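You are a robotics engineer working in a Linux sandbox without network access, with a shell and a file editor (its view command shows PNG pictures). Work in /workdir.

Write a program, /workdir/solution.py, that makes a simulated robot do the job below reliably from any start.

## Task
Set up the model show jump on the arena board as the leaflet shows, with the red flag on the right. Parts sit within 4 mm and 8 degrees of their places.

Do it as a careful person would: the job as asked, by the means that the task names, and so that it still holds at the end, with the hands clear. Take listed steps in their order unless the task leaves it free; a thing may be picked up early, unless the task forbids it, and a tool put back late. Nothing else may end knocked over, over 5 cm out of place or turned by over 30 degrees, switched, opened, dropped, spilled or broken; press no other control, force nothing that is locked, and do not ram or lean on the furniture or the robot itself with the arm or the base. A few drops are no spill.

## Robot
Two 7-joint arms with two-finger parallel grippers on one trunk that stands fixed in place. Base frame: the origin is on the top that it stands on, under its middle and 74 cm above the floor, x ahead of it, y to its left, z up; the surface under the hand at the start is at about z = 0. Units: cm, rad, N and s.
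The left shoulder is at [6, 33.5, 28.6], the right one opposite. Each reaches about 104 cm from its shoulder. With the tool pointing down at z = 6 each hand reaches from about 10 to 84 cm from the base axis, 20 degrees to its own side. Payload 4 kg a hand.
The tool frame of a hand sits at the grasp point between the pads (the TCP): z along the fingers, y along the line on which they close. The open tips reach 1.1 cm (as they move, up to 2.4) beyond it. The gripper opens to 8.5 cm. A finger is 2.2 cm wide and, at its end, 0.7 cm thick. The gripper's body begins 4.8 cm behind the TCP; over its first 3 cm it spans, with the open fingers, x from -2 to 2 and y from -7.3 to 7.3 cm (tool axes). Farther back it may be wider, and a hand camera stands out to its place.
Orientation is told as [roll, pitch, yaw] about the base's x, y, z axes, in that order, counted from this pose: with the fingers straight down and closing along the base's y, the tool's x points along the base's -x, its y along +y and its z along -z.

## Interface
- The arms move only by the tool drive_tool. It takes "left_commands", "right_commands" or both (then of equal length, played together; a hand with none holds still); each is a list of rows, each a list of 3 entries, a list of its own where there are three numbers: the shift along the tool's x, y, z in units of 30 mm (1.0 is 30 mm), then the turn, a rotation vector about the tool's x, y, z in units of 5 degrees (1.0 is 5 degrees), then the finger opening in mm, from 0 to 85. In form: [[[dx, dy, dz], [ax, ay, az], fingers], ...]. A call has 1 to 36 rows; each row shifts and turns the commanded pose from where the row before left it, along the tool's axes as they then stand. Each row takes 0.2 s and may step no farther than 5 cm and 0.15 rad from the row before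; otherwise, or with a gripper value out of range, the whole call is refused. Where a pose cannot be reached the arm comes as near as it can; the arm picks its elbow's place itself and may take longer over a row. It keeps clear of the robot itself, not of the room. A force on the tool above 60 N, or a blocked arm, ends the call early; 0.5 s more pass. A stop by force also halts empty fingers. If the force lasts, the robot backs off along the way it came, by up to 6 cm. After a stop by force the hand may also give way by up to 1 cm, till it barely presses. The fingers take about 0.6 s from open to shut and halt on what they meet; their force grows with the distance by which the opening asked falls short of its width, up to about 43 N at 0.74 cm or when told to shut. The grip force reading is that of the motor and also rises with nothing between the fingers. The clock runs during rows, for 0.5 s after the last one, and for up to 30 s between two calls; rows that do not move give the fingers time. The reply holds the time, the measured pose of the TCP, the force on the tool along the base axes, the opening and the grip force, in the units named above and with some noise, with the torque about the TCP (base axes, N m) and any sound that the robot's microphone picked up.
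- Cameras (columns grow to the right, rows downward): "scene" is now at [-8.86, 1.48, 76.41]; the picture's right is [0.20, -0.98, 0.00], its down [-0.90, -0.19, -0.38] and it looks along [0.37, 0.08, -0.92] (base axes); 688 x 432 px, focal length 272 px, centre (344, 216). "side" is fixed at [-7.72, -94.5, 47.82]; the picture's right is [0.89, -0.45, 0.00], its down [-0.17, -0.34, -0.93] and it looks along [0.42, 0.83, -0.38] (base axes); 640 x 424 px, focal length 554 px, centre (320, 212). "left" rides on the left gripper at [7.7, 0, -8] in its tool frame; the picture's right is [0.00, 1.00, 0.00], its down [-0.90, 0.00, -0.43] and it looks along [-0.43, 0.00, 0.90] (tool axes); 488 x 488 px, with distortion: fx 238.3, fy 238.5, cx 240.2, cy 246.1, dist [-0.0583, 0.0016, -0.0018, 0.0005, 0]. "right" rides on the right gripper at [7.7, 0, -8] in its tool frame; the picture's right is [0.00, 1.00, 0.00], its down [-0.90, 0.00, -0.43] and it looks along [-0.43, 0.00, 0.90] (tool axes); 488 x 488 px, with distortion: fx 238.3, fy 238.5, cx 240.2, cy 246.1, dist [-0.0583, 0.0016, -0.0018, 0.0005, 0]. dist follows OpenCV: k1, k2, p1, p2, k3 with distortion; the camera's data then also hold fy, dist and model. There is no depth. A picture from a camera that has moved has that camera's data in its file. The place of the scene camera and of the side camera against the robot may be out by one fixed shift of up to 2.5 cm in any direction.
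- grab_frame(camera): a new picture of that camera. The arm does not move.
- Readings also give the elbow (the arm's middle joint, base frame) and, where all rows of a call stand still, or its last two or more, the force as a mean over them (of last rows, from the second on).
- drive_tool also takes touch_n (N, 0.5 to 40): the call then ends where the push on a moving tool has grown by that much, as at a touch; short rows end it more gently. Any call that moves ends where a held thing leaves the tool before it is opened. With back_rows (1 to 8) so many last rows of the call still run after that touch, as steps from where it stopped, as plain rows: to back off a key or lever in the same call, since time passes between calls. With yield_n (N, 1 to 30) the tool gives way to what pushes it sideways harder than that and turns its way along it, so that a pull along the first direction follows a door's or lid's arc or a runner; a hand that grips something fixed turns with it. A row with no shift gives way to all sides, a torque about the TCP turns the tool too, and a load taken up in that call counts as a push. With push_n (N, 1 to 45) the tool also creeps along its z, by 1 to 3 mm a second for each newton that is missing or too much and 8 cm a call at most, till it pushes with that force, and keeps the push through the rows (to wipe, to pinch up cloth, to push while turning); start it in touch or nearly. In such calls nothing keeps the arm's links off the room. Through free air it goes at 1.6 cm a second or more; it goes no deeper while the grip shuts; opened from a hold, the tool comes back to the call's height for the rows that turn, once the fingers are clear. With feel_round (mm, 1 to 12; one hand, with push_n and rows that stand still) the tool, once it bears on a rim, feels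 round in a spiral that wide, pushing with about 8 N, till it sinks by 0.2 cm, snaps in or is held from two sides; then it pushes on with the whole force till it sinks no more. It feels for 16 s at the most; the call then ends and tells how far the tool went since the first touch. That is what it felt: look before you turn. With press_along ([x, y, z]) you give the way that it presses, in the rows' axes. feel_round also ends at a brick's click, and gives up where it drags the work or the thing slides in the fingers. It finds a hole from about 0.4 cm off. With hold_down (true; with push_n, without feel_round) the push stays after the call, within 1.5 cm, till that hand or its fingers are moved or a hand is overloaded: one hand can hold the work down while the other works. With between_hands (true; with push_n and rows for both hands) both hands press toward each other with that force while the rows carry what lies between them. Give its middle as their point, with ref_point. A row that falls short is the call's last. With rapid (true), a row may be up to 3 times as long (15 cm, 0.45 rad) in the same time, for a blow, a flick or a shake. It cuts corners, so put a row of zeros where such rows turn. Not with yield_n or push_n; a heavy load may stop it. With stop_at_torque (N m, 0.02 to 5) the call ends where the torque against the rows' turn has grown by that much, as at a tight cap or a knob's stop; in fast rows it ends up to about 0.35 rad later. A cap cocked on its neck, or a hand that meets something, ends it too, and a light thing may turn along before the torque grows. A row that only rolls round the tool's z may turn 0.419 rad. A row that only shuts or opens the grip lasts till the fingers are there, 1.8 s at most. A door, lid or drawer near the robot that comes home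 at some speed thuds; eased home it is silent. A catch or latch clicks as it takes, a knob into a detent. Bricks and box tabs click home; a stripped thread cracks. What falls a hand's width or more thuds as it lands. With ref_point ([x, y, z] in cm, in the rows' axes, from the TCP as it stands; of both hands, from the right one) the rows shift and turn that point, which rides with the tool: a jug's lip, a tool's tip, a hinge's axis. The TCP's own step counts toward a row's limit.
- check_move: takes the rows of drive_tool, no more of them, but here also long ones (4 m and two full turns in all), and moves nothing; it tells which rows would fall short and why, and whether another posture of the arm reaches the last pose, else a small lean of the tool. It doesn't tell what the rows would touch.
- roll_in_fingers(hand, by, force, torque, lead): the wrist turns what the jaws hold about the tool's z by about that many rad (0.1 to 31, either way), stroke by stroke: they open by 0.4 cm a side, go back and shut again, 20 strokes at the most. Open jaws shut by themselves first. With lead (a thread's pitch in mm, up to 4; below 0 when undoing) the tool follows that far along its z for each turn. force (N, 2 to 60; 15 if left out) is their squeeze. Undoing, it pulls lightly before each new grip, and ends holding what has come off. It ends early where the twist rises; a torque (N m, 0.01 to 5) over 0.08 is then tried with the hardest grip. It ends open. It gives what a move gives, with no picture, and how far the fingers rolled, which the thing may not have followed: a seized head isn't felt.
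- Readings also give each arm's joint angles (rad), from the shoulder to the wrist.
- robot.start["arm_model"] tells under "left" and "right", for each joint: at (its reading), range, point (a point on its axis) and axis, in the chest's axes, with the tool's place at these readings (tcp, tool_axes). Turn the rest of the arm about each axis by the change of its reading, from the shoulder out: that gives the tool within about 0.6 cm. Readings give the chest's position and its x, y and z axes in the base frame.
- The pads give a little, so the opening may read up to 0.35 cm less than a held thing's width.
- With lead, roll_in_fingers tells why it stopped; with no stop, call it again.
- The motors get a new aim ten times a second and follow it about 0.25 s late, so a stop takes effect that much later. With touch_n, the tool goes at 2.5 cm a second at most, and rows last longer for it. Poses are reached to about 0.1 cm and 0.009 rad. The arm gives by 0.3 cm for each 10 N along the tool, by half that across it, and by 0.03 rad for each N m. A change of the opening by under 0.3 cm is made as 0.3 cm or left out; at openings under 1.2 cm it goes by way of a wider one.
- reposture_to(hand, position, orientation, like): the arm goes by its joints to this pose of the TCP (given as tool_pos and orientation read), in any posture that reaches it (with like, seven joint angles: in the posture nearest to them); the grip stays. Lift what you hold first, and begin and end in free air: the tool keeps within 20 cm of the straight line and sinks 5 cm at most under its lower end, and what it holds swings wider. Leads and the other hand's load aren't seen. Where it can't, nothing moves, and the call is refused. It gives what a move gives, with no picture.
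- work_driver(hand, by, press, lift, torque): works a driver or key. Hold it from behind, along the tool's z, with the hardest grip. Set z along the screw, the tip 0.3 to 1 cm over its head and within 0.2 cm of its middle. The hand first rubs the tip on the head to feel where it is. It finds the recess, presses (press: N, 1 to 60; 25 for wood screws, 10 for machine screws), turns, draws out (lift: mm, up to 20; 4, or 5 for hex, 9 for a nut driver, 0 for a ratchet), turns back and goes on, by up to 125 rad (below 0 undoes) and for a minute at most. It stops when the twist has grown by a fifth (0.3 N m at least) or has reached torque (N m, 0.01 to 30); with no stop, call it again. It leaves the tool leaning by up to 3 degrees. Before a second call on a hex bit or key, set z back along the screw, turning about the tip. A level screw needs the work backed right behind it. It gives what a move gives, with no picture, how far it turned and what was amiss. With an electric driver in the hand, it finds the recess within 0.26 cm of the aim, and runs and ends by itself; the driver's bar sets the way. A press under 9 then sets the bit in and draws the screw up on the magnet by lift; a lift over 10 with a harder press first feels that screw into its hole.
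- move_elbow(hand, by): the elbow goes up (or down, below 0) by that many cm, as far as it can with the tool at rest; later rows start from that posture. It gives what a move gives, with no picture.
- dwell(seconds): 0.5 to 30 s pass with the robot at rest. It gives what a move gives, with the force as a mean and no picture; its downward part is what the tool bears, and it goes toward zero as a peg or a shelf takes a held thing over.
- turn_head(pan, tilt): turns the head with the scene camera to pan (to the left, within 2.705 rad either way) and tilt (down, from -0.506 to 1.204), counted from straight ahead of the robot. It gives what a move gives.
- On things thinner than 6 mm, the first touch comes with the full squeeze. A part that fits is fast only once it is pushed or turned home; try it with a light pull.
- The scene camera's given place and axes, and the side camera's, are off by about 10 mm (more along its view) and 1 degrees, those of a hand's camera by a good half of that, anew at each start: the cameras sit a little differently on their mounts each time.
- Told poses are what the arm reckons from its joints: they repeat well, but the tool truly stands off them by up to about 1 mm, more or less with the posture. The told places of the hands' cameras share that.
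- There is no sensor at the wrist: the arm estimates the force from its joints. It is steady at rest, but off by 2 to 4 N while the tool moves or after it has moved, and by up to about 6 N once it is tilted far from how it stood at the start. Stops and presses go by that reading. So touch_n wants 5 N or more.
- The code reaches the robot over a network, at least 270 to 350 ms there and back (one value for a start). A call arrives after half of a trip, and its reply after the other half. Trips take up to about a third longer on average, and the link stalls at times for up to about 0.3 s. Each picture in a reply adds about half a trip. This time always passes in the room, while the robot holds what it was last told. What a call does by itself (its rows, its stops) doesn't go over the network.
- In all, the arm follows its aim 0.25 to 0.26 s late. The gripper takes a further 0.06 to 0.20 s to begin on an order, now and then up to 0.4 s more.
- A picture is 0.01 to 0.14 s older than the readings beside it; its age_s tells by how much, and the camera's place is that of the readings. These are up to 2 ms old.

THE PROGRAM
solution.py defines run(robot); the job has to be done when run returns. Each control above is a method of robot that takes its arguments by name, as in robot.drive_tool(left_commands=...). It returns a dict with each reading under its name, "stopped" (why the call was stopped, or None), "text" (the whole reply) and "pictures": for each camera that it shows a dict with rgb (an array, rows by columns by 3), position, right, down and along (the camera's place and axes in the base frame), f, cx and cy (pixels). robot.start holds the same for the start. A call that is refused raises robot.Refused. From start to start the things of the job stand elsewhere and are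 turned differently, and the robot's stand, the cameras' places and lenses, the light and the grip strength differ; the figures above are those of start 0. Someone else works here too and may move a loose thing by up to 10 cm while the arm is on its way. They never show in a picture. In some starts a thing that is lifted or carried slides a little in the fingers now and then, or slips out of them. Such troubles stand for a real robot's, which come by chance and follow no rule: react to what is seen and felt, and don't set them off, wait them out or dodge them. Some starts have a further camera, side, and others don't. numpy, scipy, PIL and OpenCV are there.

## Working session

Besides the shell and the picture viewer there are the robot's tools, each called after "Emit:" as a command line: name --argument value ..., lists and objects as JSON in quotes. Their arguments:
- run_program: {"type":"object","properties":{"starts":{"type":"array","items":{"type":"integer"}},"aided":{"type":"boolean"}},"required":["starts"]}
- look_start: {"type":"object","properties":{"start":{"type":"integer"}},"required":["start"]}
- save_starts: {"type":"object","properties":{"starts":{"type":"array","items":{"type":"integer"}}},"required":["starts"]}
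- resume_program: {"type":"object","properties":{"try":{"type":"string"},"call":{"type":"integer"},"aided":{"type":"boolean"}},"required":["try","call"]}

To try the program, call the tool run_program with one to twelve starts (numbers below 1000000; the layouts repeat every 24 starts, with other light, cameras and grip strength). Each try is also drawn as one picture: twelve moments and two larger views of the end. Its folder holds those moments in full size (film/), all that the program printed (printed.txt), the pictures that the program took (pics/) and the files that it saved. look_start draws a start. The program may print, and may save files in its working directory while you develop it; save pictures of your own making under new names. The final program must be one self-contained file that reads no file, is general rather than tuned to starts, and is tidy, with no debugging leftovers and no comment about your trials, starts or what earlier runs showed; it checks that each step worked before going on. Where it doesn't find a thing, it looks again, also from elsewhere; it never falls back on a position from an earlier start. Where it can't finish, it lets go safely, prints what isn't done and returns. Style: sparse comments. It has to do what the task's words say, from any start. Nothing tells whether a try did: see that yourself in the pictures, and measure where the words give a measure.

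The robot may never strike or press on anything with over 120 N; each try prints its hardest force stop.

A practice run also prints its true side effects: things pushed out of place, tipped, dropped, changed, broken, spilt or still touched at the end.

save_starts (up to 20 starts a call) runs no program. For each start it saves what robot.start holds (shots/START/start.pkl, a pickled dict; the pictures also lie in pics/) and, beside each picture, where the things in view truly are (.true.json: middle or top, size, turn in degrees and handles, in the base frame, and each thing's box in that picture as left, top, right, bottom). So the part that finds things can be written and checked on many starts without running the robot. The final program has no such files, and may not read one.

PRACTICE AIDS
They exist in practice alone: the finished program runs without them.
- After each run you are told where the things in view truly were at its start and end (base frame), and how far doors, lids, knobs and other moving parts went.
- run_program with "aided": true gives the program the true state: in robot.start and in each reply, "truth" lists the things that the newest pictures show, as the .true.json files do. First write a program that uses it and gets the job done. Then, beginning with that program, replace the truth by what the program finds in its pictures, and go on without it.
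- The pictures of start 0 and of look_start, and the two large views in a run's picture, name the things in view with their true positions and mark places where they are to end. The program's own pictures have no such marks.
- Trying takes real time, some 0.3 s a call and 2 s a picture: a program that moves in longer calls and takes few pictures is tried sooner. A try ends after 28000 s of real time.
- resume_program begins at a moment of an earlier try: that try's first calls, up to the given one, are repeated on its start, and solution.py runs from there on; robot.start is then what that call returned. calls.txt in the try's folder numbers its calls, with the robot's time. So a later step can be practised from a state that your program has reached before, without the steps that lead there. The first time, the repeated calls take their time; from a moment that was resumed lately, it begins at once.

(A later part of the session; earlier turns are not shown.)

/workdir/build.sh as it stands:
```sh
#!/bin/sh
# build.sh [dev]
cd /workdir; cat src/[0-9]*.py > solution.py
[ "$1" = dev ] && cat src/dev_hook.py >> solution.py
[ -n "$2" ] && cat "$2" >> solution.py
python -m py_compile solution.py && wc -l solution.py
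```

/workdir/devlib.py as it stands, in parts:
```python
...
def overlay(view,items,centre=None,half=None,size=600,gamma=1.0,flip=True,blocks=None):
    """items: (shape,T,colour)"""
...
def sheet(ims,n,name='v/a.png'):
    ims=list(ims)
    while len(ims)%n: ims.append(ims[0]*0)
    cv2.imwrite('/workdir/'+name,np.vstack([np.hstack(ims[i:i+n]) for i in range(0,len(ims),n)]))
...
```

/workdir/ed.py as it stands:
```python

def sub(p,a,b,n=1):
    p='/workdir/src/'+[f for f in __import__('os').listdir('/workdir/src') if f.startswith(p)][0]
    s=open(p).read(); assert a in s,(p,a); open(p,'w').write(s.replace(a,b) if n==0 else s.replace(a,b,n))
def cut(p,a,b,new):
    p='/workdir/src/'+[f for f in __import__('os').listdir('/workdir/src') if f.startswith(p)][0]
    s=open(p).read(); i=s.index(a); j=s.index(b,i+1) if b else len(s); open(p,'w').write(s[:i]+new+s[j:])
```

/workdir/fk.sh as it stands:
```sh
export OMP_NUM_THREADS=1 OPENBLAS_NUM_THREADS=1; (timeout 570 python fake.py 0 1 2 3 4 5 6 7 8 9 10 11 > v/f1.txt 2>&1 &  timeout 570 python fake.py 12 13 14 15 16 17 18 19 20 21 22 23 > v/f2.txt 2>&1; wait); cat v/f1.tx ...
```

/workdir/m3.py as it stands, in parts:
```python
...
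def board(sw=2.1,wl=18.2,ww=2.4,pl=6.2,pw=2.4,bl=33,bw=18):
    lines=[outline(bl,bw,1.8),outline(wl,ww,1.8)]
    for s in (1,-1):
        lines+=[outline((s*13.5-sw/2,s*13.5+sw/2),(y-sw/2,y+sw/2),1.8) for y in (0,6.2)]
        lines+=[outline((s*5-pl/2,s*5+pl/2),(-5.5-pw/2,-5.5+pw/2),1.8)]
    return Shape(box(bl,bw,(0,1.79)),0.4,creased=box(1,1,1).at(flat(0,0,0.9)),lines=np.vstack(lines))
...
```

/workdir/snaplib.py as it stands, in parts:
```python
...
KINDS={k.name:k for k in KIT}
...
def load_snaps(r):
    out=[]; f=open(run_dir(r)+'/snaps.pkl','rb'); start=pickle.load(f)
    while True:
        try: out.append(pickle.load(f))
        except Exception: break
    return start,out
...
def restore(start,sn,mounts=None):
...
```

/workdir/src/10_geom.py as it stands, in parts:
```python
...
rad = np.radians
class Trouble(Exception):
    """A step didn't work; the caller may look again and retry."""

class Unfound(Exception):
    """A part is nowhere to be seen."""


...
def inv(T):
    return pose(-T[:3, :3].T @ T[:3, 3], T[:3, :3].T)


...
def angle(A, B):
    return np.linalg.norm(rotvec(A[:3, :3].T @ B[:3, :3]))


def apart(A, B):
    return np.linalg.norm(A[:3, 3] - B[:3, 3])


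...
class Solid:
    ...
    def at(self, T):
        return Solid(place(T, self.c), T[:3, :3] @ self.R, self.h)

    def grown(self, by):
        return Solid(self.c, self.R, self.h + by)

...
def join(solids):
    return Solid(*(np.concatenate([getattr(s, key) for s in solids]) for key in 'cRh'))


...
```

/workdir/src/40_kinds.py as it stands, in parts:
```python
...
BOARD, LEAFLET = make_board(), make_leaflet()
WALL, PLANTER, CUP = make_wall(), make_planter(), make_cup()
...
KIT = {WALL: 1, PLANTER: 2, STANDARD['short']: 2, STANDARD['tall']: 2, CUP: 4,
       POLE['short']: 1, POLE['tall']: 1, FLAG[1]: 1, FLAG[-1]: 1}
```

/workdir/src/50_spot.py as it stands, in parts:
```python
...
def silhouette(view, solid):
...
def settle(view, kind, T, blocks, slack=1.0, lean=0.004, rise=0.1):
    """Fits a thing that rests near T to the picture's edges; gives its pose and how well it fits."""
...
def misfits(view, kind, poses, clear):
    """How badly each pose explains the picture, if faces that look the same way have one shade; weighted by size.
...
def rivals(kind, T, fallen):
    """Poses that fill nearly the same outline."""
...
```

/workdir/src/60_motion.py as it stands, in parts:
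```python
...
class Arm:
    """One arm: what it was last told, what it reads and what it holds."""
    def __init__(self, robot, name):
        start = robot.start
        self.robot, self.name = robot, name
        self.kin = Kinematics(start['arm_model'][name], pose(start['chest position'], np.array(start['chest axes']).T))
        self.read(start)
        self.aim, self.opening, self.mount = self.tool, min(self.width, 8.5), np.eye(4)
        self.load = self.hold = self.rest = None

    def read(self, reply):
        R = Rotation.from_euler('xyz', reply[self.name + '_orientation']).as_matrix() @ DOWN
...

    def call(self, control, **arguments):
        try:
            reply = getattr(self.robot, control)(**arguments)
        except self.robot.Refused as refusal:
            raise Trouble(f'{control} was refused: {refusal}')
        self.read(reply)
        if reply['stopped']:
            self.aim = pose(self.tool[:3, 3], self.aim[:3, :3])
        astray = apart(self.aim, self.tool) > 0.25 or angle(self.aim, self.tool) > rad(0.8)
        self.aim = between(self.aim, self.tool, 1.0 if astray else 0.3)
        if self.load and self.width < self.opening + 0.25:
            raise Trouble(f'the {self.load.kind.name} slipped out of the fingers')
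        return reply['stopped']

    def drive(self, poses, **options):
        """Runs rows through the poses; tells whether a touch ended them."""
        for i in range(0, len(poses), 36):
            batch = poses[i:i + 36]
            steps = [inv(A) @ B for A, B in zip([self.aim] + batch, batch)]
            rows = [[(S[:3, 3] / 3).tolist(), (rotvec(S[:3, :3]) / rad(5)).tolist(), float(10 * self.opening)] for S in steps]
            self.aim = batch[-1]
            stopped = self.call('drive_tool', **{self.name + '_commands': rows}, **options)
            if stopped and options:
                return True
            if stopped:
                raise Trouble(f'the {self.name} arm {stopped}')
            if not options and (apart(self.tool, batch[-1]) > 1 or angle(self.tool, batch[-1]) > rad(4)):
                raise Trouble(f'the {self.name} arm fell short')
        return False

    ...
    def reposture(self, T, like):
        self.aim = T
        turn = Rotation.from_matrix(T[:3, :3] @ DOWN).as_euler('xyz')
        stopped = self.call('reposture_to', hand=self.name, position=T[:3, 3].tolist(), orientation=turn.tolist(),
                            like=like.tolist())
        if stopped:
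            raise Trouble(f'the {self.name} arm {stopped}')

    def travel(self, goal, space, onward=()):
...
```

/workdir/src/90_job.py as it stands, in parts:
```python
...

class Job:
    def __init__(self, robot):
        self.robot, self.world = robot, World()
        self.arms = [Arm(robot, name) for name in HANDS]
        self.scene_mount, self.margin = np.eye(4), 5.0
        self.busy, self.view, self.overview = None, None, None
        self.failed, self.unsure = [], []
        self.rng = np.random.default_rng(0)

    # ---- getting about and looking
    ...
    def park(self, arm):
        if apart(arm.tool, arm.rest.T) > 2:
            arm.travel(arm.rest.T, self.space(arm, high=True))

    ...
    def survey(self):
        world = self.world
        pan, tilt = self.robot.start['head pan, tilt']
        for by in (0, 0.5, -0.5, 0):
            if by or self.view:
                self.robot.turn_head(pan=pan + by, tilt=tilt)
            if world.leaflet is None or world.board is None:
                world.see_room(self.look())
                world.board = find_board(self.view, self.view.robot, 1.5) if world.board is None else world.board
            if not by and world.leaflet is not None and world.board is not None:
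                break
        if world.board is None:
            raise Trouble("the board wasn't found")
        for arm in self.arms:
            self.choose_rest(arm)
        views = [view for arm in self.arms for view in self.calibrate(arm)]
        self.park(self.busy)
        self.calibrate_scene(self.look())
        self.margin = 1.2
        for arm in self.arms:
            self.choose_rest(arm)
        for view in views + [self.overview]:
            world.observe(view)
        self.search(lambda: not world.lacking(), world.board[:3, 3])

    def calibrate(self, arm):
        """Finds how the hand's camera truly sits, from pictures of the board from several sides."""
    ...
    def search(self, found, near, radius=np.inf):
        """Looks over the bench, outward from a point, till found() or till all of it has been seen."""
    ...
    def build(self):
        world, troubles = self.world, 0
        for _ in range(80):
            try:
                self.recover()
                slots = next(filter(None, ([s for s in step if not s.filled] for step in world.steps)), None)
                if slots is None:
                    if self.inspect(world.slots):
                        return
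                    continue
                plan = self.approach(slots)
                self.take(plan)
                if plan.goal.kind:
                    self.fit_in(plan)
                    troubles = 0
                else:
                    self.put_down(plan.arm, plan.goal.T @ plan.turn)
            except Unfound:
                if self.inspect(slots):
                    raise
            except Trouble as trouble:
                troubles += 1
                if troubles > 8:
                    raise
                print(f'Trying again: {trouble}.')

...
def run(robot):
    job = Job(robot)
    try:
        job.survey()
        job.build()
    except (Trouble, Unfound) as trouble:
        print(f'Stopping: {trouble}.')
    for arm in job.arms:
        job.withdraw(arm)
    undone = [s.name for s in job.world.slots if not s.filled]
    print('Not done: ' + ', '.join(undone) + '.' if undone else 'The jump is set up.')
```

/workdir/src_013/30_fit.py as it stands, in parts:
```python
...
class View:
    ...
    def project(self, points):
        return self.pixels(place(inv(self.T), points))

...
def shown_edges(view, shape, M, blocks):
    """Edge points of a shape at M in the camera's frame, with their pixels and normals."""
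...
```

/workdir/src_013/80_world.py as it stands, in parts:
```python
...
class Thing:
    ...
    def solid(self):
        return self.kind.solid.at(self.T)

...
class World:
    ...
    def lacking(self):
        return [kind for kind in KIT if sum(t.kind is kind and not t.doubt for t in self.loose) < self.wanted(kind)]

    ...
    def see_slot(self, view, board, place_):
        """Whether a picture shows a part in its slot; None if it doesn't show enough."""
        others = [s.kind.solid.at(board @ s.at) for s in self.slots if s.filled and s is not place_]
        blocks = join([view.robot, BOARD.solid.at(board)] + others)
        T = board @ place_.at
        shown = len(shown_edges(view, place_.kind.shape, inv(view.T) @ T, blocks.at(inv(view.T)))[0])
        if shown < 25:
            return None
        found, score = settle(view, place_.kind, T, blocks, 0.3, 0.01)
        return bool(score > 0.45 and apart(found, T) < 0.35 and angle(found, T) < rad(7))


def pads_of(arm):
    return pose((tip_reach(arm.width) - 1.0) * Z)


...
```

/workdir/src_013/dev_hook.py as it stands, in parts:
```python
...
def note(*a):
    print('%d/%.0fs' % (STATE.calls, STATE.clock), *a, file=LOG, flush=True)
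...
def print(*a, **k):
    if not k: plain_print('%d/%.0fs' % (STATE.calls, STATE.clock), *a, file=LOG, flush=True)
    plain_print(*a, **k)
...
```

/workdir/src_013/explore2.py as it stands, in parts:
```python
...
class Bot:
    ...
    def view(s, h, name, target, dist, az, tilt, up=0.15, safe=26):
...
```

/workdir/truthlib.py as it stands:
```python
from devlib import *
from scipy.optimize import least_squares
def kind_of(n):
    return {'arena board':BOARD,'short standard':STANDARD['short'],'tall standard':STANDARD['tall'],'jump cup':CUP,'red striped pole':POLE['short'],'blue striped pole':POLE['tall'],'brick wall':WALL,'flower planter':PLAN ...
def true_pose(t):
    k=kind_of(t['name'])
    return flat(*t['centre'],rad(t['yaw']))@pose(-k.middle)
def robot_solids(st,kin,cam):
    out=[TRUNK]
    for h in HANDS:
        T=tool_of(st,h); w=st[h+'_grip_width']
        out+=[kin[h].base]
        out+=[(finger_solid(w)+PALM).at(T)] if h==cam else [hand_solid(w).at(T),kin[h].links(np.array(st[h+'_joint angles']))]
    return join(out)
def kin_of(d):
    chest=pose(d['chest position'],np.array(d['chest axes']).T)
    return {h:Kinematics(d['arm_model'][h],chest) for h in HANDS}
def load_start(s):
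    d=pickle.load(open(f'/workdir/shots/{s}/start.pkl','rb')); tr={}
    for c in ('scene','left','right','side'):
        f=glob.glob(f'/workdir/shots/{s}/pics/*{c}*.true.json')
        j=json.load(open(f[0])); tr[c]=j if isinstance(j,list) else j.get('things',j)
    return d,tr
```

```bash
cd /workdir && export OMP_NUM_THREADS=1 && python - <<'E'
from ed import *
cut('80', '''        others = [s.kind.solid.at(board @ s.at) for s in self.slots if s.filled and s is not place_]''', 'def pads_of', '''        kind, T = place_.kind, board @ place_.at
        others = join([view.robot] + [s.kind.solid.at(board @ s.at) for s in self.slots if s.filled and s is not place_])
        blocks = others + BOARD.solid.at(board)
        if len(shown_edges(view, kind.shape, inv(view.T) @ T, blocks.at(inv(view.T)))[0]) < 25:
            return None
        found, score = settle(view, kind, T, blocks, 0.3, 0.01)
        if kind is PLANTER:
            poses = [found] + [settle(view, kind, F, blocks, 0.3, 0.01)[0] for F in rivals(kind, found, True)]
            costs = misfits(view, kind, poses, ~silhouette(view, others.grown(0.1)))
            score *= costs[0] < costs.min() + 0.3
        return bool(score > 0.45 and apart(found, T) < 0.35 and angle(found, T) < rad(7))


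''')
sub('10', '''class Unfound(Exception):
''', '''class Halt(Exception):
    """Going on would do no good."""


class Unfound(Halt):
''')
sub('60', '''        self.load = self.hold = self.rest = None
''', '''        self.load = self.hold = self.rest = None
        self.bumps = 0
''')
sub('60', '''    def call(self, control, **arguments):
        try:''', '''    def call(self, control, may_stop=False, **arguments):
        try:''')
sub('60', '''        return reply['stopped']

''', '''        if reply['stopped'] and not may_stop:
            self.bumps += 1
            raise (Trouble if self.bumps < 3 else Halt)(f"the {self.name} arm {reply['stopped']}")
        return bool(reply['stopped'])

''')
sub('60', '''            stopped = self.call('drive_tool', **{self.name + '_commands': rows}, **options)
            if stopped and options:
                return True
            if stopped:
                raise Trouble(f'the {self.name} arm {stopped}')
''', '''            if self.call('drive_tool', bool(options), **{self.name + '_commands': rows}, **options):
                return True
''')
sub('60', '''        stopped = self.call('reposture_to', hand=self.name, position=T[:3, 3].tolist(), orientation=turn.tolist(),
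                            like=like.tolist())
        if stopped:
            raise Trouble(f'the {self.name} arm {stopped}')
''', '''        self.call('reposture_to', hand=self.name, position=T[:3, 3].tolist(), orientation=turn.tolist(), like=like.tolist())
''')
sub('90', '''        views = [view for arm in self.arms for view in self.calibrate(arm)]
        self.park(self.busy)
''', '''        views = [view for arm in self.arms for view in persist(self.calibrate, arm)]
        persist(self.park, self.busy)
''')
sub('90', "        self.search(lambda: not world.lacking(), world.board[:3, 3])\n", "        persist(self.search, lambda: not world.lacking(), world.board[:3, 3])\n")
sub('90', '''class Job:
''', '''def persist(step, *arguments):
    for _ in range(2):
        try:
            return step(*arguments)
        except Trouble as trouble:
            print(f'Trying again: {trouble}.')
    return step(*arguments)


class Job:
''')
sub('90', "    except (Trouble, Unfound) as trouble:", "    except (Trouble, Halt) as trouble:")
sub('90', '''        except Trouble as trouble:
            print(f'While withdrawing''', '''        except (Trouble, Halt) as trouble:
            print(f'While withdrawing''')
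E
cat > src/dev_drop.py <<'E'


# ---- development only: lets parts fall on the way, to practise picking them up again
MAX_CLOCK = 3200
DROP = SimpleNamespace(rng=np.random.default_rng(int(time.time())), done={}, p=0.6, each=2, most=9,
                       kinds=[k.name for k in KIT])
plain_call = Arm.call
def call(self, control, may_stop=False, **kw):
    key = self.name + '_commands'
    name = self.load and self.load.kind.name
    frames = [f.name for f in traceback.extract_stack()]
    if (name in DROP.kinds and key in kw and 'travel' in frames and 'fit_in' in frames and len(kw[key]) > 5 and DROP.done.get(name, 0) < DROP.each
            and sum(DROP.done.values()) < DROP.most and DROP.rng.random() < DROP.p):
        DROP.done[name] = DROP.done.get(name, 0) + 1
        n = int(DROP.rng.integers(1, max(2, min(28, int(0.6 * len(kw[key]))))))
        rows = kw[key][:n + 2]
        rows = rows[:n] + [[r[0], r[1], min(85, r[2] + 16)] for r in rows[n:]]
        rows += [[[0, 0, 0], [0, 0, 0], rows[-1][2]]] * 2 + [[[0, 0, 0], [0, 0, 0], rows[0][2]]] * 3
        note('DROP', name, 'row', n, 'of', len(kw[key]))
        kw[key] = rows
    return plain_call(self, control, may_stop, **kw)
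Arm.call = call
E
./build.sh dev src/dev_drop.py && sh fk.sh 2>&1 | tail -30 | cut -c1-200
```

```text
2215 solution.py
0 done sim 511 cpu 6 room 0.13 rest [  1. -59.] wall:l0 plan:r0* plan:r0* stan:l0* stan:l0 stan:l0 stan:l0 cup:l0 cup:r0* cup:r0 cup:r12 pole:r0 pole:r0 flag:r0 flag:r0
1 done sim 434 cpu 6 room 0.12 rest [  1. -59.] wall:r0 plan:r0 plan:r0 stan:l0 stan:l0 stan:l0 stan:l0 cup:l0 cup:l0* cup:l0 cup:l12 pole:l0 pole:l0 flag:l0 flag:l0
2 done sim 504 cpu 15 room 0.11 rest [ 30. -24.] wall:l0 plan:r0 plan:r12 stan:l0 stan:l45(c3.3) stan:l0 stan:l12 cup:l0* cup:l0 cup:l12* cup>STAGE:l24(c6.3)[8s] cup:l37 pole:l0 pole:l0 flag:l0 flag:l
3 done sim 461 cpu 7 room 0.12 rest [  1. -59.] wall:l0 plan:l0 plan:r0 stan:l0* stan:l12 stan:l0 stan:l24 cup:l0 cup:l0 cup:r0 cup:r37 pole:l12 pole:l0 flag:l0 flag:l12*
4 done sim 460 cpu 7 room 0.10 rest [  1. -59.] wall:l12 plan:r0 plan:r0 stan:l0 stan:l0 stan:l0 stan:l0 cup:l0* cup:l0 cup:l0 cup:l24(c3.7)* pole:l0 pole:l0* flag:l0 flag:l0
5 done sim 471 cpu 8 room 0.12 rest [  1. -59.] wall:l0 plan:l0 plan:l12 stan:l0 stan:l0 stan:l0 stan:l0 cup:l0 cup:l0 cup:l12 cup:l0 pole:l24 pole:l12 flag:r0* flag>STAGE:r37(c5.1) flag:l0
6 done sim 498 cpu 7 room 0.10 rest [  1. -59.] wall:l0 plan:l0 plan:r24* stan:l0 stan:l0 stan:l0 stan:l0 cup:l0 cup:l0* cup:r0 cup:r12 pole:l12 pole:l12 flag:r0* flag:r12
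7 done sim 483 cpu 9 room 0.11 rest [  1. -59.] wall:l0 plan:r0 plan:r24 stan:l0 stan:l0 stan:l0 stan:l0 cup:l0 cup:r0 cup:r0 cup:r12 pole:l24(c3.1) pole:l12 flag:l0 flag:l0
8 done sim 465 cpu 6 room 0.10 rest [  1. -59.] wall:r0 plan:r0 plan:r0 stan:l0* stan:l0 stan:l0 stan:l0 cup:l0 cup:r0 cup:r0 cup:r0 pole:l12 pole:l12 flag:r0* flag:l0*
9 done sim 449 cpu 6 room 0.10 rest [  1. -59.] wall:r0 plan:r0 plan:l0 stan:l0 stan:l0 stan:l0 stan:l0 cup:r0 cup:r0 cup:l12 cup:r37(c3.1) pole:r0 pole:r0 flag:r12 flag:r0
10 done sim 451 cpu 6 room 0.10 rest [  1. -59.] wall:l0 plan:r0* plan:r0 stan:l0 stan:l0 stan:l0 stan:l0 cup:l0* cup:l0 cup:l0 cup:l12 pole:l0 pole:l0 flag:l0 flag:l0*
11 done sim 469 cpu 6 room 0.11 rest [  1. -59.] wall:l0 plan:l0 plan:l0 stan:l0 stan:l0 stan:l0 stan:l0* cup:l0 cup:l0 cup:l0 cup:r0* pole:r24(c3.1) pole:l12* flag:l0 flag:r0
12 done sim 483 cpu 10 room 0.13 rest [  1. -59.] wall:l24 plan:l0* plan:l24 stan:l0* stan:l0 stan:l0 stan:l0 cup:l0* cup:r0* cup:r0 cup:r0 pole:l12 pole:l0 flag:r0 flag:r0
13 done sim 441 cpu 8 room 0.11 rest [  1. -59.] wall:r24 plan:r12 plan:r12 stan:r0 stan:r0 stan:r0 stan:r0 cup:r0 cup:r0 cup:r24 cup:r37(c3.7)* pole:r0 pole:r0 flag:r0 flag:r0
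14 done sim 494 cpu 11 room 0.10 rest [  1. -59.] wall:l12 plan:l0 plan>STAGE:r24(c4.3) plan:l0 stan:l0 stan:l0 stan:l0 stan:l12 cup:l0* cup:l0 cup:l12 cup:l12(c4.0)* pole:l12 pole:l12 flag:l0* flag:l
15 done sim 467 cpu 13 room 0.11 rest [ 30. -24.] flag>STAGE:r37(c3.3) wall:l0 plan:l12 plan:r0* stan:l0 stan:l0 stan:l0 stan:l0 cup:l0 cup:l0 cup:r0* cup:r12 pole:l0 pole:l0 flag:l0 flag:l37(c4.1)
16 done sim 508 cpu 14 room 0.11 rest [  1. -59.] wall:r12 plan:r0 plan:l0 stan:l0 stan:l0 stan:l0 stan:l0 cup:l0 cup:l0 cup:r0 cup:r0 pole:r12 pole:l12 flag:r0* flag>STAGE:r45(c6.8) flag:l0*
17 done sim 416 cpu 7 room 0.11 rest [  1. -59.] wall:l0 plan:l0 plan:l12(c3.0) stan:l0 stan:l0 stan:l0 stan:l0 cup:l0* cup:l0 cup:l0 cup:l0 pole:l12 pole:l0* flag:l0 flag:l0
18 done sim 511 cpu 13 room 0.09 rest [  1. -59.] wall:l0 plan:r0 plan:r0 stan:l0 stan:l37(c4.9)* stan:l0 stan:l24 cup:l0 cup:l0 cup:r0* cup>STAGE:r12(c4.7)[6s] cup:r24 pole:l12* pole:l0 flag:l0 flag:
19 done sim 479 cpu 6 room 0.10 rest [  1. -59.] wall:r0 plan:r0 plan:r12 stan:l0 stan:l12 stan:l0* stan:l24* cup:l0* cup:l0 cup:l12 cup:l37 pole:l0* pole:l0* flag:r12* flag:r0
20 done sim 458 cpu 10 room 0.10 rest [  1. -59.] wall:r0 plan:r0 plan:r0 stan:l0 stan:l12 stan:l0 stan:l12 cup:l0 cup:l0 cup:l12 cup>STAGE:l0(c4.1) cup:l24 pole:l0 pole:l12 flag:l12 flag:l0
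21 done sim 536 cpu 7 room 0.11 rest [  1. -59.] wall:l0 plan:l0 plan:r0 stan:l0 stan:l0* stan:l0* stan:l0 cup:l0* cup:r0* cup:r0 cup:l12 pole:r12 pole:r12 flag:r0 flag:r0
22 done sim 470 cpu 9 room 0.11 rest [  1. -59.] wall:l12 plan:r0 plan:r0 stan:l0 stan:l12 stan:l0 stan:l0 cup:l0 cup:l0 cup:l12 cup:r0 pole:l12 pole:l12 flag:r0 flag:l12
23 done sim 456 cpu 9 room 0.13 rest [ 30. -24.] wall:l0* plan:l0 plan:r24(c3.2)* stan:l0 stan:l0 stan:l0 stan:l12* cup:l0 cup:l0 cup:l0 cup:l24 pole:l0 pole:l0 flag:l0 flag:l12*
```

Emit:
run_program --starts '[1]' --aided true

```text
start 1: the program ran to its end; ended at 1876 s after 614 calls; force stops 0; side effects: none; picture: runs/019_start1/film.png
truly, at the start (base frame, cm): arena board middle [30.4, 22.2, 0.9], turned -87.0 degrees; short standard middle [38.8, 56.9, 6.6], turned -83.0 degrees; jump cup middle [56.7, -3.9, 0.8], turned 115.0 degrees; short standard middle [40.1, 45.8, 6.6], turned -83.0 degrees; jump cup middle [30.4, -1.2, 0.8], turned 109.0 degrees; red striped pole middle [24.0, 58.2, 1.8], turned -86.0 degrees; tall standard middle [38.1, 62.5, 8.6], turned -83.0 degrees; jump cup middle [48.4, 4.5, 0.8], turned -67.0 degrees; tall standard middle [39.4, 51.3, 8.6], turned -83.0 degrees; jump cup middle [34.8, -27.4, 0.8], turned -36.0 degrees; blue striped pole middle [29.0, 58.5, 1.8], turned -86.0 degrees; brick wall middle [5.8, 14.6, 2.5], turned -88.0 degrees; flower planter middle [51.6, -17.8, 1.6], turned 49.0 degrees; white flag middle [44.4, -6.3, 3.0], turned 48.0 degrees; flower planter middle [36.7, -8.1, 1.6], turned -33.0 degrees; red flag middle [40.7, -17.6, 3.0], turned -104.0 degrees
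truly, at the end (base frame, cm): arena board middle [30.3, 22.2, 0.9], turned -87.0 degrees; short standard middle [31.1, 8.7, 6.7], turned 93.0 degrees; jump cup middle [56.7, -3.9, 0.8], turned 115.0 degrees; short standard middle [29.5, 35.7, 6.7], turned 93.0 degrees; jump cup middle [30.4, -1.2, 0.8], turned 109.0 degrees; red striped pole middle [24.0, 58.2, 1.8], turned -86.0 degrees; tall standard middle [35.5, 64.9, 8.7], turned -86.0 degrees; jump cup middle [48.4, 4.5, 0.8], turned -67.0 degrees; tall standard middle [37.4, 57.6, 6.5], turned -85.0 degrees; jump cup middle [34.8, -27.4, 0.8], turned -36.0 degrees; blue striped pole middle [29.0, 58.5, 1.8], turned -86.0 degrees; brick wall middle [30.3, 22.3, 3.8], turned -86.0 degrees; flower planter middle [24.5, 26.8, 2.9], turned 93.0 degrees; white flag middle [44.4, -6.3, 3.0], turned 48.0 degrees; flower planter middle [25.1, 16.9, 2.9], turned 94.0 degrees; red flag middle [40.7, -17.6, 3.0], turned -104.0 degrees
Trying again: the planter slipped out of the fingers.
Trying again: the planter slipped out of the fingers.
Trying again: the short standard slipped out of the fingers.
Trying again: the short standard slipped out of the fingers.
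Trying again: the tall standard slipped out of the fingers.
Trying again: the tall standard wasn't seen well enough to take.
Trying again: the tall standard wasn't seen well enough to take.
Trying again: the tall standard wasn't seen well enough to take.
Trying again: no clear way for the left arm.
Trying again: no clear way for the left arm.
Trying again: no clear way for the left arm.
Trying again: no clear way for the left arm.
Stopping: no clear way for the left arm.
While withdrawing: no clear way for the left arm.
Not done: the right tall standard, the left tall standard, the cup on the right short standard, the cup on the left short standard, the cup on the right tall standard, the cup on the left tall standard, the red pole, the blue pole, the red flag, the white flag.
sim 1876 s, real 1524 s, 222 pictures
```

```bash
cd /workdir && export OMP_NUM_THREADS=1 && python sm.py 019 | cut -c1-220 && grep "DROP" runs/019_start1/log.txt
```

```text
== 019_start1
38/124s wall r w2.2 t0> -0.1 looks10 g0.94/171 [0.02 0.03] | low 0.52 
55/158s planter r w6.0 t0> -0.4 g0.73/256 [0.04 0.07] | low 0.70 
77/201s planter r w6.0 t0> 0.3 g0.83/244 | low 1.00 
    83/218s Trying again: the planter slipped out of the fingers.
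92/243s planter r w6.0 t0>STAGE -0.5 g0.86/237 | low 0.79 
109/304s planter l w6.0 t53>STAGE 5.1 g0.45/191 | low 0.74 
130/364s planter r w6.0 t0> -0.0 g0.91/246 | low 1.00 
    136/379s Trying again: the planter slipped out of the fingers.
140/388s planter r w6.0 t0>STAGE -0.6 g0.35/148 | low 0.83 
154/428s planter r w6.0 t37>STAGE 5.0 g0.96/246 | low 0.66 
168/468s planter r w6.0 t0> 0.1 g0.69/240 [-0.04 0.09] | low 0.82 
187/513s short standard l w1.4 t0> -0.3 | low 1.00 
    193/530s Trying again: the short standard slipped out of the fingers.
202/551s short standard l w1.4 t0> -0.4 g0.93/188 | low 1.00 
    208/567s Trying again: the short standard slipped out of the fingers.
212/578s short standard l w1.4 t0> -0.2 [0.29 0.04] | low 0.89 MOVED 0.51 0.3
230/620s short standard l w1.4 t37> 2.2 g0.90/175 [0.17 0.09] | low 0.70 
248/660s tall standard l w1.4 t0> -0.5 g0.98/177 | low 1.00 
    254/676s Trying again: the tall standard slipped out of the fingers.
    359/1025s Trying again: the tall standard wasn't seen well enough to take.
    460/1386s Trying again: the tall standard wasn't seen well enough to take.
    614/1876s Trying again: the tall standard wasn't seen well enough to take.
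    614/1876s Trying again: no clear way for the left arm.
    614/1876s Trying again: no clear way for the left arm.
    614/1876s Trying again: no clear way for the left arm.
    614/1876s Trying again: no clear way for the left arm.
    614/1876s Stopping: no clear way for the left arm.
    614/1876s While withdrawing: no clear way for the left arm.
    614/1876s Not done: the right tall standard, the left tall standard, the cup on the right short standard, the cup on the left short standard, the cup on the rig
    614/1876s sim 1876 s, real 1524 s, 222 pictures
82/214s DROP planter row 4 of 30
135/375s DROP planter row 4 of 13
192/527s DROP short standard row 3 of 18
207/564s DROP short standard row 1 of 16
253/673s DROP tall standard row 2 of 11
```

View /workdir/runs/019_start1/film.png

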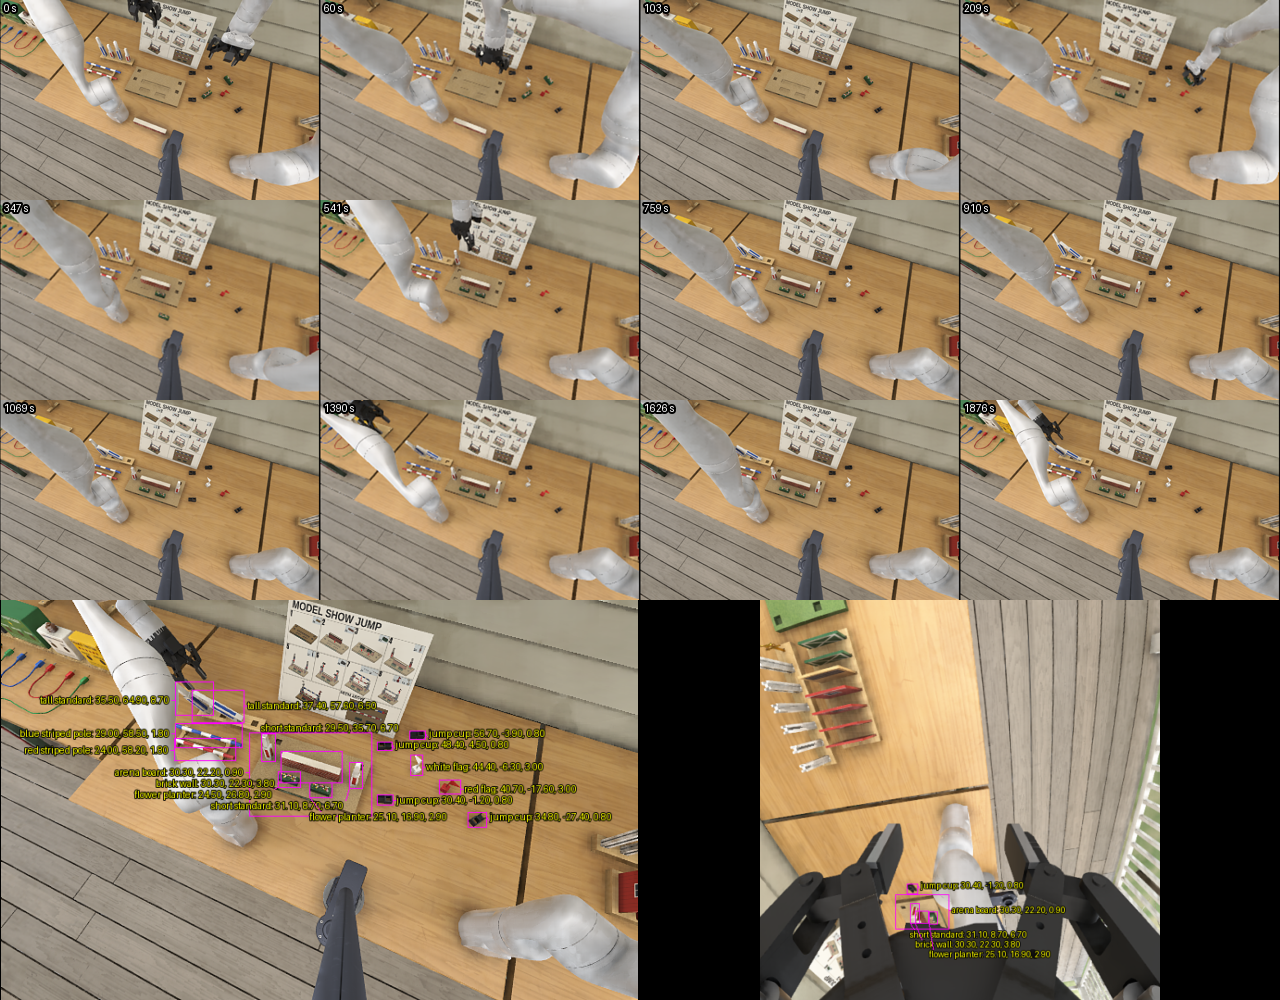

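```bash
cd /workdir && export OMP_NUM_THREADS=1 && grep -v "drive\|repos" runs/019_start1/log.txt | sed -n '/^24[0-9]\//,/^3[0-2][0-9]\//p' | cut -c1-240 | head -70; cat h1.py
```

```text
240/645s PIC 65 left fit_in>poise>sight_slot
240/645s see_load ('score 0.72', 'moved', [0.05, 0.06, -0.0], [-0.0, 0.1, 0.1]) (0.4s)
240/645s see_board [30.27 22.36  0.01] y-86.5 t0.1 (0.1s)
240/645s sight_slot ('[29.28 37.34 11.98] y93.4 t52.5', 'off', [0.14, -0.07, 2.01]) (0.5s)
242/650s PIC 66 left <module>>fit_in>sight_slot
242/650s see_load ('score 0.71', 'moved', [-0.05, 0.02, -0.0], [-0.1, -0.1, 0.1]) (0.3s)
242/650s see_board [30.26 22.37  0.01] y-86.5 t0.1 (0.1s)
242/650s sight_slot ('[29.26 37.36 11.95] y93.5 t52.4', 'off', [0.08, 0.03, 0.16]) (0.4s)
242/650s standing_off above 0.17 beside 0.09 (0.0s)
246/656s PIC 67 left _run_code><module>>fit_in
246/656s see_board [30.27 22.35 -0.01] y-86.7 t0.2 (0.1s)
246/656s see_slot ('the left short standard', True) (0.0s)
246/656s choose ('tall standard', '[39.4  51.53  0.51] y-171.3 t0.2', 'left', 'w', 1.4, '[39.41 51.49 16.13] y98.7 t0.0', 'the left tall standard', 'cost 0.2') (0.2s)
248/660s PIC 68 left _run_code><module>>approach
248/660s observe ('lack', [], [('tall standard', '[39.4  51.33  0.49] y-171.6 t0.2', 0.13, 1.0), ('red pole', '[23.82 58.13  1.72] y94.2 t0.1', 0.2, 1.0), ('blue pole', '[28.85 58.49  1.74] y-85.8 t0.0', 0.18, 1.0), ('tall standard', '[37.9
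248/660s choose ('tall standard', '[39.4  51.33  0.49] y-171.6 t0.2', 'left', 'w', 1.4, '[39.44 51.32 16.1 ] y98.4 t0.1', 'the left tall standard', 'cost -0.5') (0.2s)
252/670s PIC 69 left <module>>take>study
252/670s grip fit 0.98 moved [-0.01  0.08 -0.04] [-0.  -0.1  0. ]
252/670s likeness 177 (0.0s)
253/673s DROP tall standard row 2 of 11
254/676s Trying again: the tall standard slipped out of the fingers.
256/680s PIC 70 left search>look_at>look_from
256/680s observe ('lack', [], [('tall standard', '[39.19 50.36  1.13] y-157.4 t90.0', 0.2, 0.5)]) (1.2s)
256/680s choose ('tall standard', '[37.99 62.49  0.49] y97.6 t0.2', 'left', 'w', 1.4, '[38.02 62.47 16.1 ] y7.6 t0.1', 'the left tall standard', 'cost 0.3') (0.2s)
258/684s PIC 71 left _run_code><module>>approach
258/684s observe ('lack', ['tall standard'], [('red pole', '[23.85 58.11  1.72] y94.2 t0.1', 0.3, 1.0), ('blue pole', '[28.86 58.49  1.73] y-85.8 t0.0', 0.2, 1.0), ('tall standard', '[37.99 62.49  0.49] y97.6 t0.2', 0.3, 'DOUBT'), ('tall st
260/692s PIC 72 left search>look_at>look_from
260/692s observe ('lack', ['tall standard'], [('red pole', '[23.96 58.11  1.74] y94.2 t0.1', 0.16, 1.0), ('blue pole', '[28.95 58.49  1.75] y-85.7 t0.0', 0.17, 1.0), ('tall standard', '[37.99 62.49  0.49] y97.6 t0.2', 0.3, 'DOUBT'), ('tall 
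262/700s PIC 73 left search>look_at>look_from
262/700s observe ('lack', ['tall standard'], [('tall standard', '[37.99 62.49  0.49] y97.6 t0.2', 0.3, 'DOUBT'), ('tall standard', '[39.48 50.26  1.66] y-159.1 t90.0', 0.17, 0.32)]) (2.1s)
264/706s PIC 74 left search>look_at>look_from
264/706s observe ('lack', ['tall standard'], [('blue pole', '[28.84 58.49  1.74] y-85.8 t0.0', 0.21, 1.0), ('tall standard', '[37.99 62.49  0.49] y97.6 t0.2', 0.3, 'DOUBT'), ('tall standard', '[39.62 49.96  1.77] y-173.1 t90.0', 0.19, 1.0)]
272/728s PIC 75 left search>look_at>look_from
272/728s observe ('lack', ['tall standard'], [('red pole', '[23.91 58.12  1.72] y94.2 t0.0', 0.25, 1.0), ('blue pole', '[28.95 58.45  1.76] y-85.7 t0.0', 0.16, 1.0), ('tall standard', '[37.99 62.49  0.49] y97.6 t0.2', 0.3, 'DOUBT'), ('tall 
274/736s PIC 76 left search>look_at>look_from
274/736s observe ('lack', ['tall standard'], [('red pole', '[23.8  58.09  1.71] y94.3 t0.0', 0.27, 1.0), ('tall standard', '[37.99 62.49  0.49] y97.6 t0.2', 0.3, 'DOUBT'), ('tall standard', '[39.94 49.35  1.51] y-148.7 t90.0', 0.19, 0.61)])
276/744s PIC 77 left search>look_at>look_from
276/744s observe ('lack', ['tall standard'], [('red pole', '[23.94 58.12  1.7 ] y94.2 t0.0', 0.15, 1.0), ('blue pole', '[28.92 58.49  1.73] y-85.7 t0.0', 0.16, 1.0), ('tall standard', '[37.99 62.49  0.49] y97.6 t0.2', 0.3, 'DOUBT')]) (2.7s)
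278/753s PIC 78 left search>look_at>look_from
278/753s observe ('lack', ['tall standard'], [('tall standard', '[37.99 62.49  0.49] y97.6 t0.2', 0.3, 'DOUBT'), ('tall standard', '[39.82 49.01  1.01] y-148.9 t89.8', 0.2, 0.55)]) (1.8s)
280/759s PIC 79 scene approach>find>look_over_all
280/759s observe ('lack', [], [('tall standard', '[40.94 53.38  1.  ] y166.2 t89.9', 1.36, 0.25), ('tall standard', '[44.66 71.18  0.89] y-36.9 t89.7', 1.49, 0.0)]) (1.2s)
280/759s choose ('tall standard', '[40.94 53.38  1.  ] y166.2 t89.9', 'left', 'w', 2.0, '[43.06 62.02  2.72] y76.2 t0.0', 'STAGE', 'cost 3.4') (5.7s)
282/771s PIC 80 left _run_code><module>>approach
282/771s observe ('lack', ['tall standard'], [('blue pole', '[28.88 58.45  1.74] y-85.8 t0.0', 0.23, 1.0), ('tall standard', '[40.94 53.38  1.  ] y166.2 t89.9', 1.36, 'DOUBT')]) (1.4s)
284/776s PIC 81 left search>look_at>look_from
284/776s observe ('lack', ['tall standard'], [('blue pole', '[28.8  58.43  1.72] y-85.7 t0.0', 0.33, 1.0), ('tall standard', '[40.38 48.13  1.01] y-139.4 t90.0', 0.27, 0.28)]) (2.1s)
286/780s PIC 82 left search>look_at>look_from
286/780s observe ('lack', ['tall standard'], [('blue pole', '[28.8  58.48  1.7 ] y-85.7 t0.0', 0.25, 1.0), ('tall standard', '[39.8  48.45  0.9 ] y-153.4 t89.9', 0.24, 0.16)]) (1.7s)
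288/785s PIC 83 left search>look_at>look_from
288/785s observe ('lack', ['tall standard'], [('blue pole', '[28.76 58.44  1.69] y-85.7 t0.0', 0.28, 1.0), ('tall standard', '[39.38 49.46  0.97] y-150.6 t89.9', 0.22, 0.86)]) (1.3s)
290/791s PIC 84 left search>look_at>look_from
290/791s observe ('lack', ['tall standard'], [('blue pole', '[28.89 58.48  1.71] y-85.8 t0.0', 0.2, 1.0), ('tall standard', '[39.38 49.46  0.97] y-150.6 t89.9', 0.22, 'DOUBT')]) (1.5s)
292/796s PIC 85 left search>look_at>look_from
292/796s observe ('lack', [], [('red pole', '[23.97 58.1   1.72] y94.3 t0.0', 0.15, 1.0), ('blue pole', '[28.97 58.49  1.7 ] y-85.7 t0.0', 0.15, 1.0), ('tall standard', '[39.2  49.37  1.48] y151.6 t89.9', 0.21, 0.53), ('tall standard', '[35
292/796s choose ('tall standard', '[39.2  49.37  1.48] y151.6 t89.9', 'left', 'w', 1.4, '[46.01 61.95  3.16] y61.6 t0.1', 'STAGE', 'cost 1.6') (4.1s)
294/807s PIC 86 left _run_code><module>>approach
294/807s observe ('lack', ['tall standard'], []) (1.4s)
296/812s PIC 87 left search>look_at>look_from
296/812s observe ('lack', ['tall standard'], [('red pole', '[23.87 58.08  1.71] y94.2 t0.0', 0.19, 1.0), ('blue pole', '[28.88 58.46  1.72] y-85.9 t0.0', 0.17, 1.0)]) (1.4s)
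298/819s PIC 88 left search>look_at>look_from
298/819s observe ('lack', ['tall standard'], [('tall standard', '[39.34 50.15  1.13] y-165.6 t90.0', 0.17, 0.22)]) (1.4s)
300/826s PIC 89 left search>look_at>look_from
from snaplib import *
# usage: h1.py rundir first last  -> crops of held part with the hold that was stored afterwards
d=sys.argv[1]; idx=[int(a) for a in sys.argv[2:]]
start,S=load_snaps(d)
ims=[]
for i in idx:
    job,arm,v=restore(start,S[i])
    nxt=S[i+1]['arms'][arm.name]['hold']
    k=arm.load.kind
    blocks=(finger_solid(arm.width)+PALM).grown(0.12).at(arm.tool)
    c=v.project(place(arm.tool@arm.hold,k.middle))
    im=overlay(v,[(k.shape,arm.tool@nxt,(0,255,255))],centre=c,half=70 if k.radius<4 else 130,size=400,blocks=blocks,gamma=0.7)
    cv2.putText(im,'%d call %d'%(i,S[i]['call']),(4,14),0,.5,(255,255,255))
    ims.append(im)
sheet(ims,4)
```

```bash
cd /workdir && export OMP_NUM_THREADS=1 && cat > h13.py <<'E'
from snaplib import *
# usage: h13.py run x y z half idx... -> crops round a point, with the things believed after that picture
d=sys.argv[1]; d=int(d) if d.isdigit() else d; p=np.array([float(a) for a in sys.argv[2:5]]); half=float(sys.argv[5]); idx=[int(a) for a in sys.argv[6:]]
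start,S=load_snaps(d); ims=[]
for i in idx:
    job,arm,v=restore(start,S[i])
    nx=S[min(i+1,len(S)-1)]
    items=[(KINDS[k].shape,T,(0,0,255) if dd else (0,255,255)) for k,T,e,dd in nx['loose'] if np.linalg.norm(T[:3,3]-p)<half+8]
    im=overlay(v,items,centre=v.project(p),half=half*v.f[0]/np.linalg.norm(p-v.eye),size=400)
    cv2.putText(im,'%d call %d'%(i,S[i]['call']),(4,14),0,.5,(0,0,255)); ims.append(im)
sheet(ims,4)
E
python h13.py 19 38 57 6 14 68 70 71 72 73 74 76 85 && python -c "
from snaplib import *
start,S=load_snaps(19)
for i in (68,70,72): print([(t['centre'],t['yaw'],t['tilt']) for t in S[i]['truth'] if 'tall' in t['name']])
print(set(t['name'] for s in S for t in s['truth'] or []))
"
```

```text
[([38.1, 62.5, 8.6], -83.0, 0), ([39.4, 51.3, 8.6], -83.0, 0)]
[([37.7, 64.0, 8.6], -83.0, 13), ([38.8, 56.9, 6.6], -83.0, 53)]
[([37.7, 64.0, 8.6], -83.0, 13), ([38.8, 56.9, 6.6], -83.0, 53)]
{'arena board', 'red flag', 'tall standard', 'brick wall', 'blue striped pole', 'flower planter', 'red striped pole', 'white flag', 'jump cup', 'short standard'}
```

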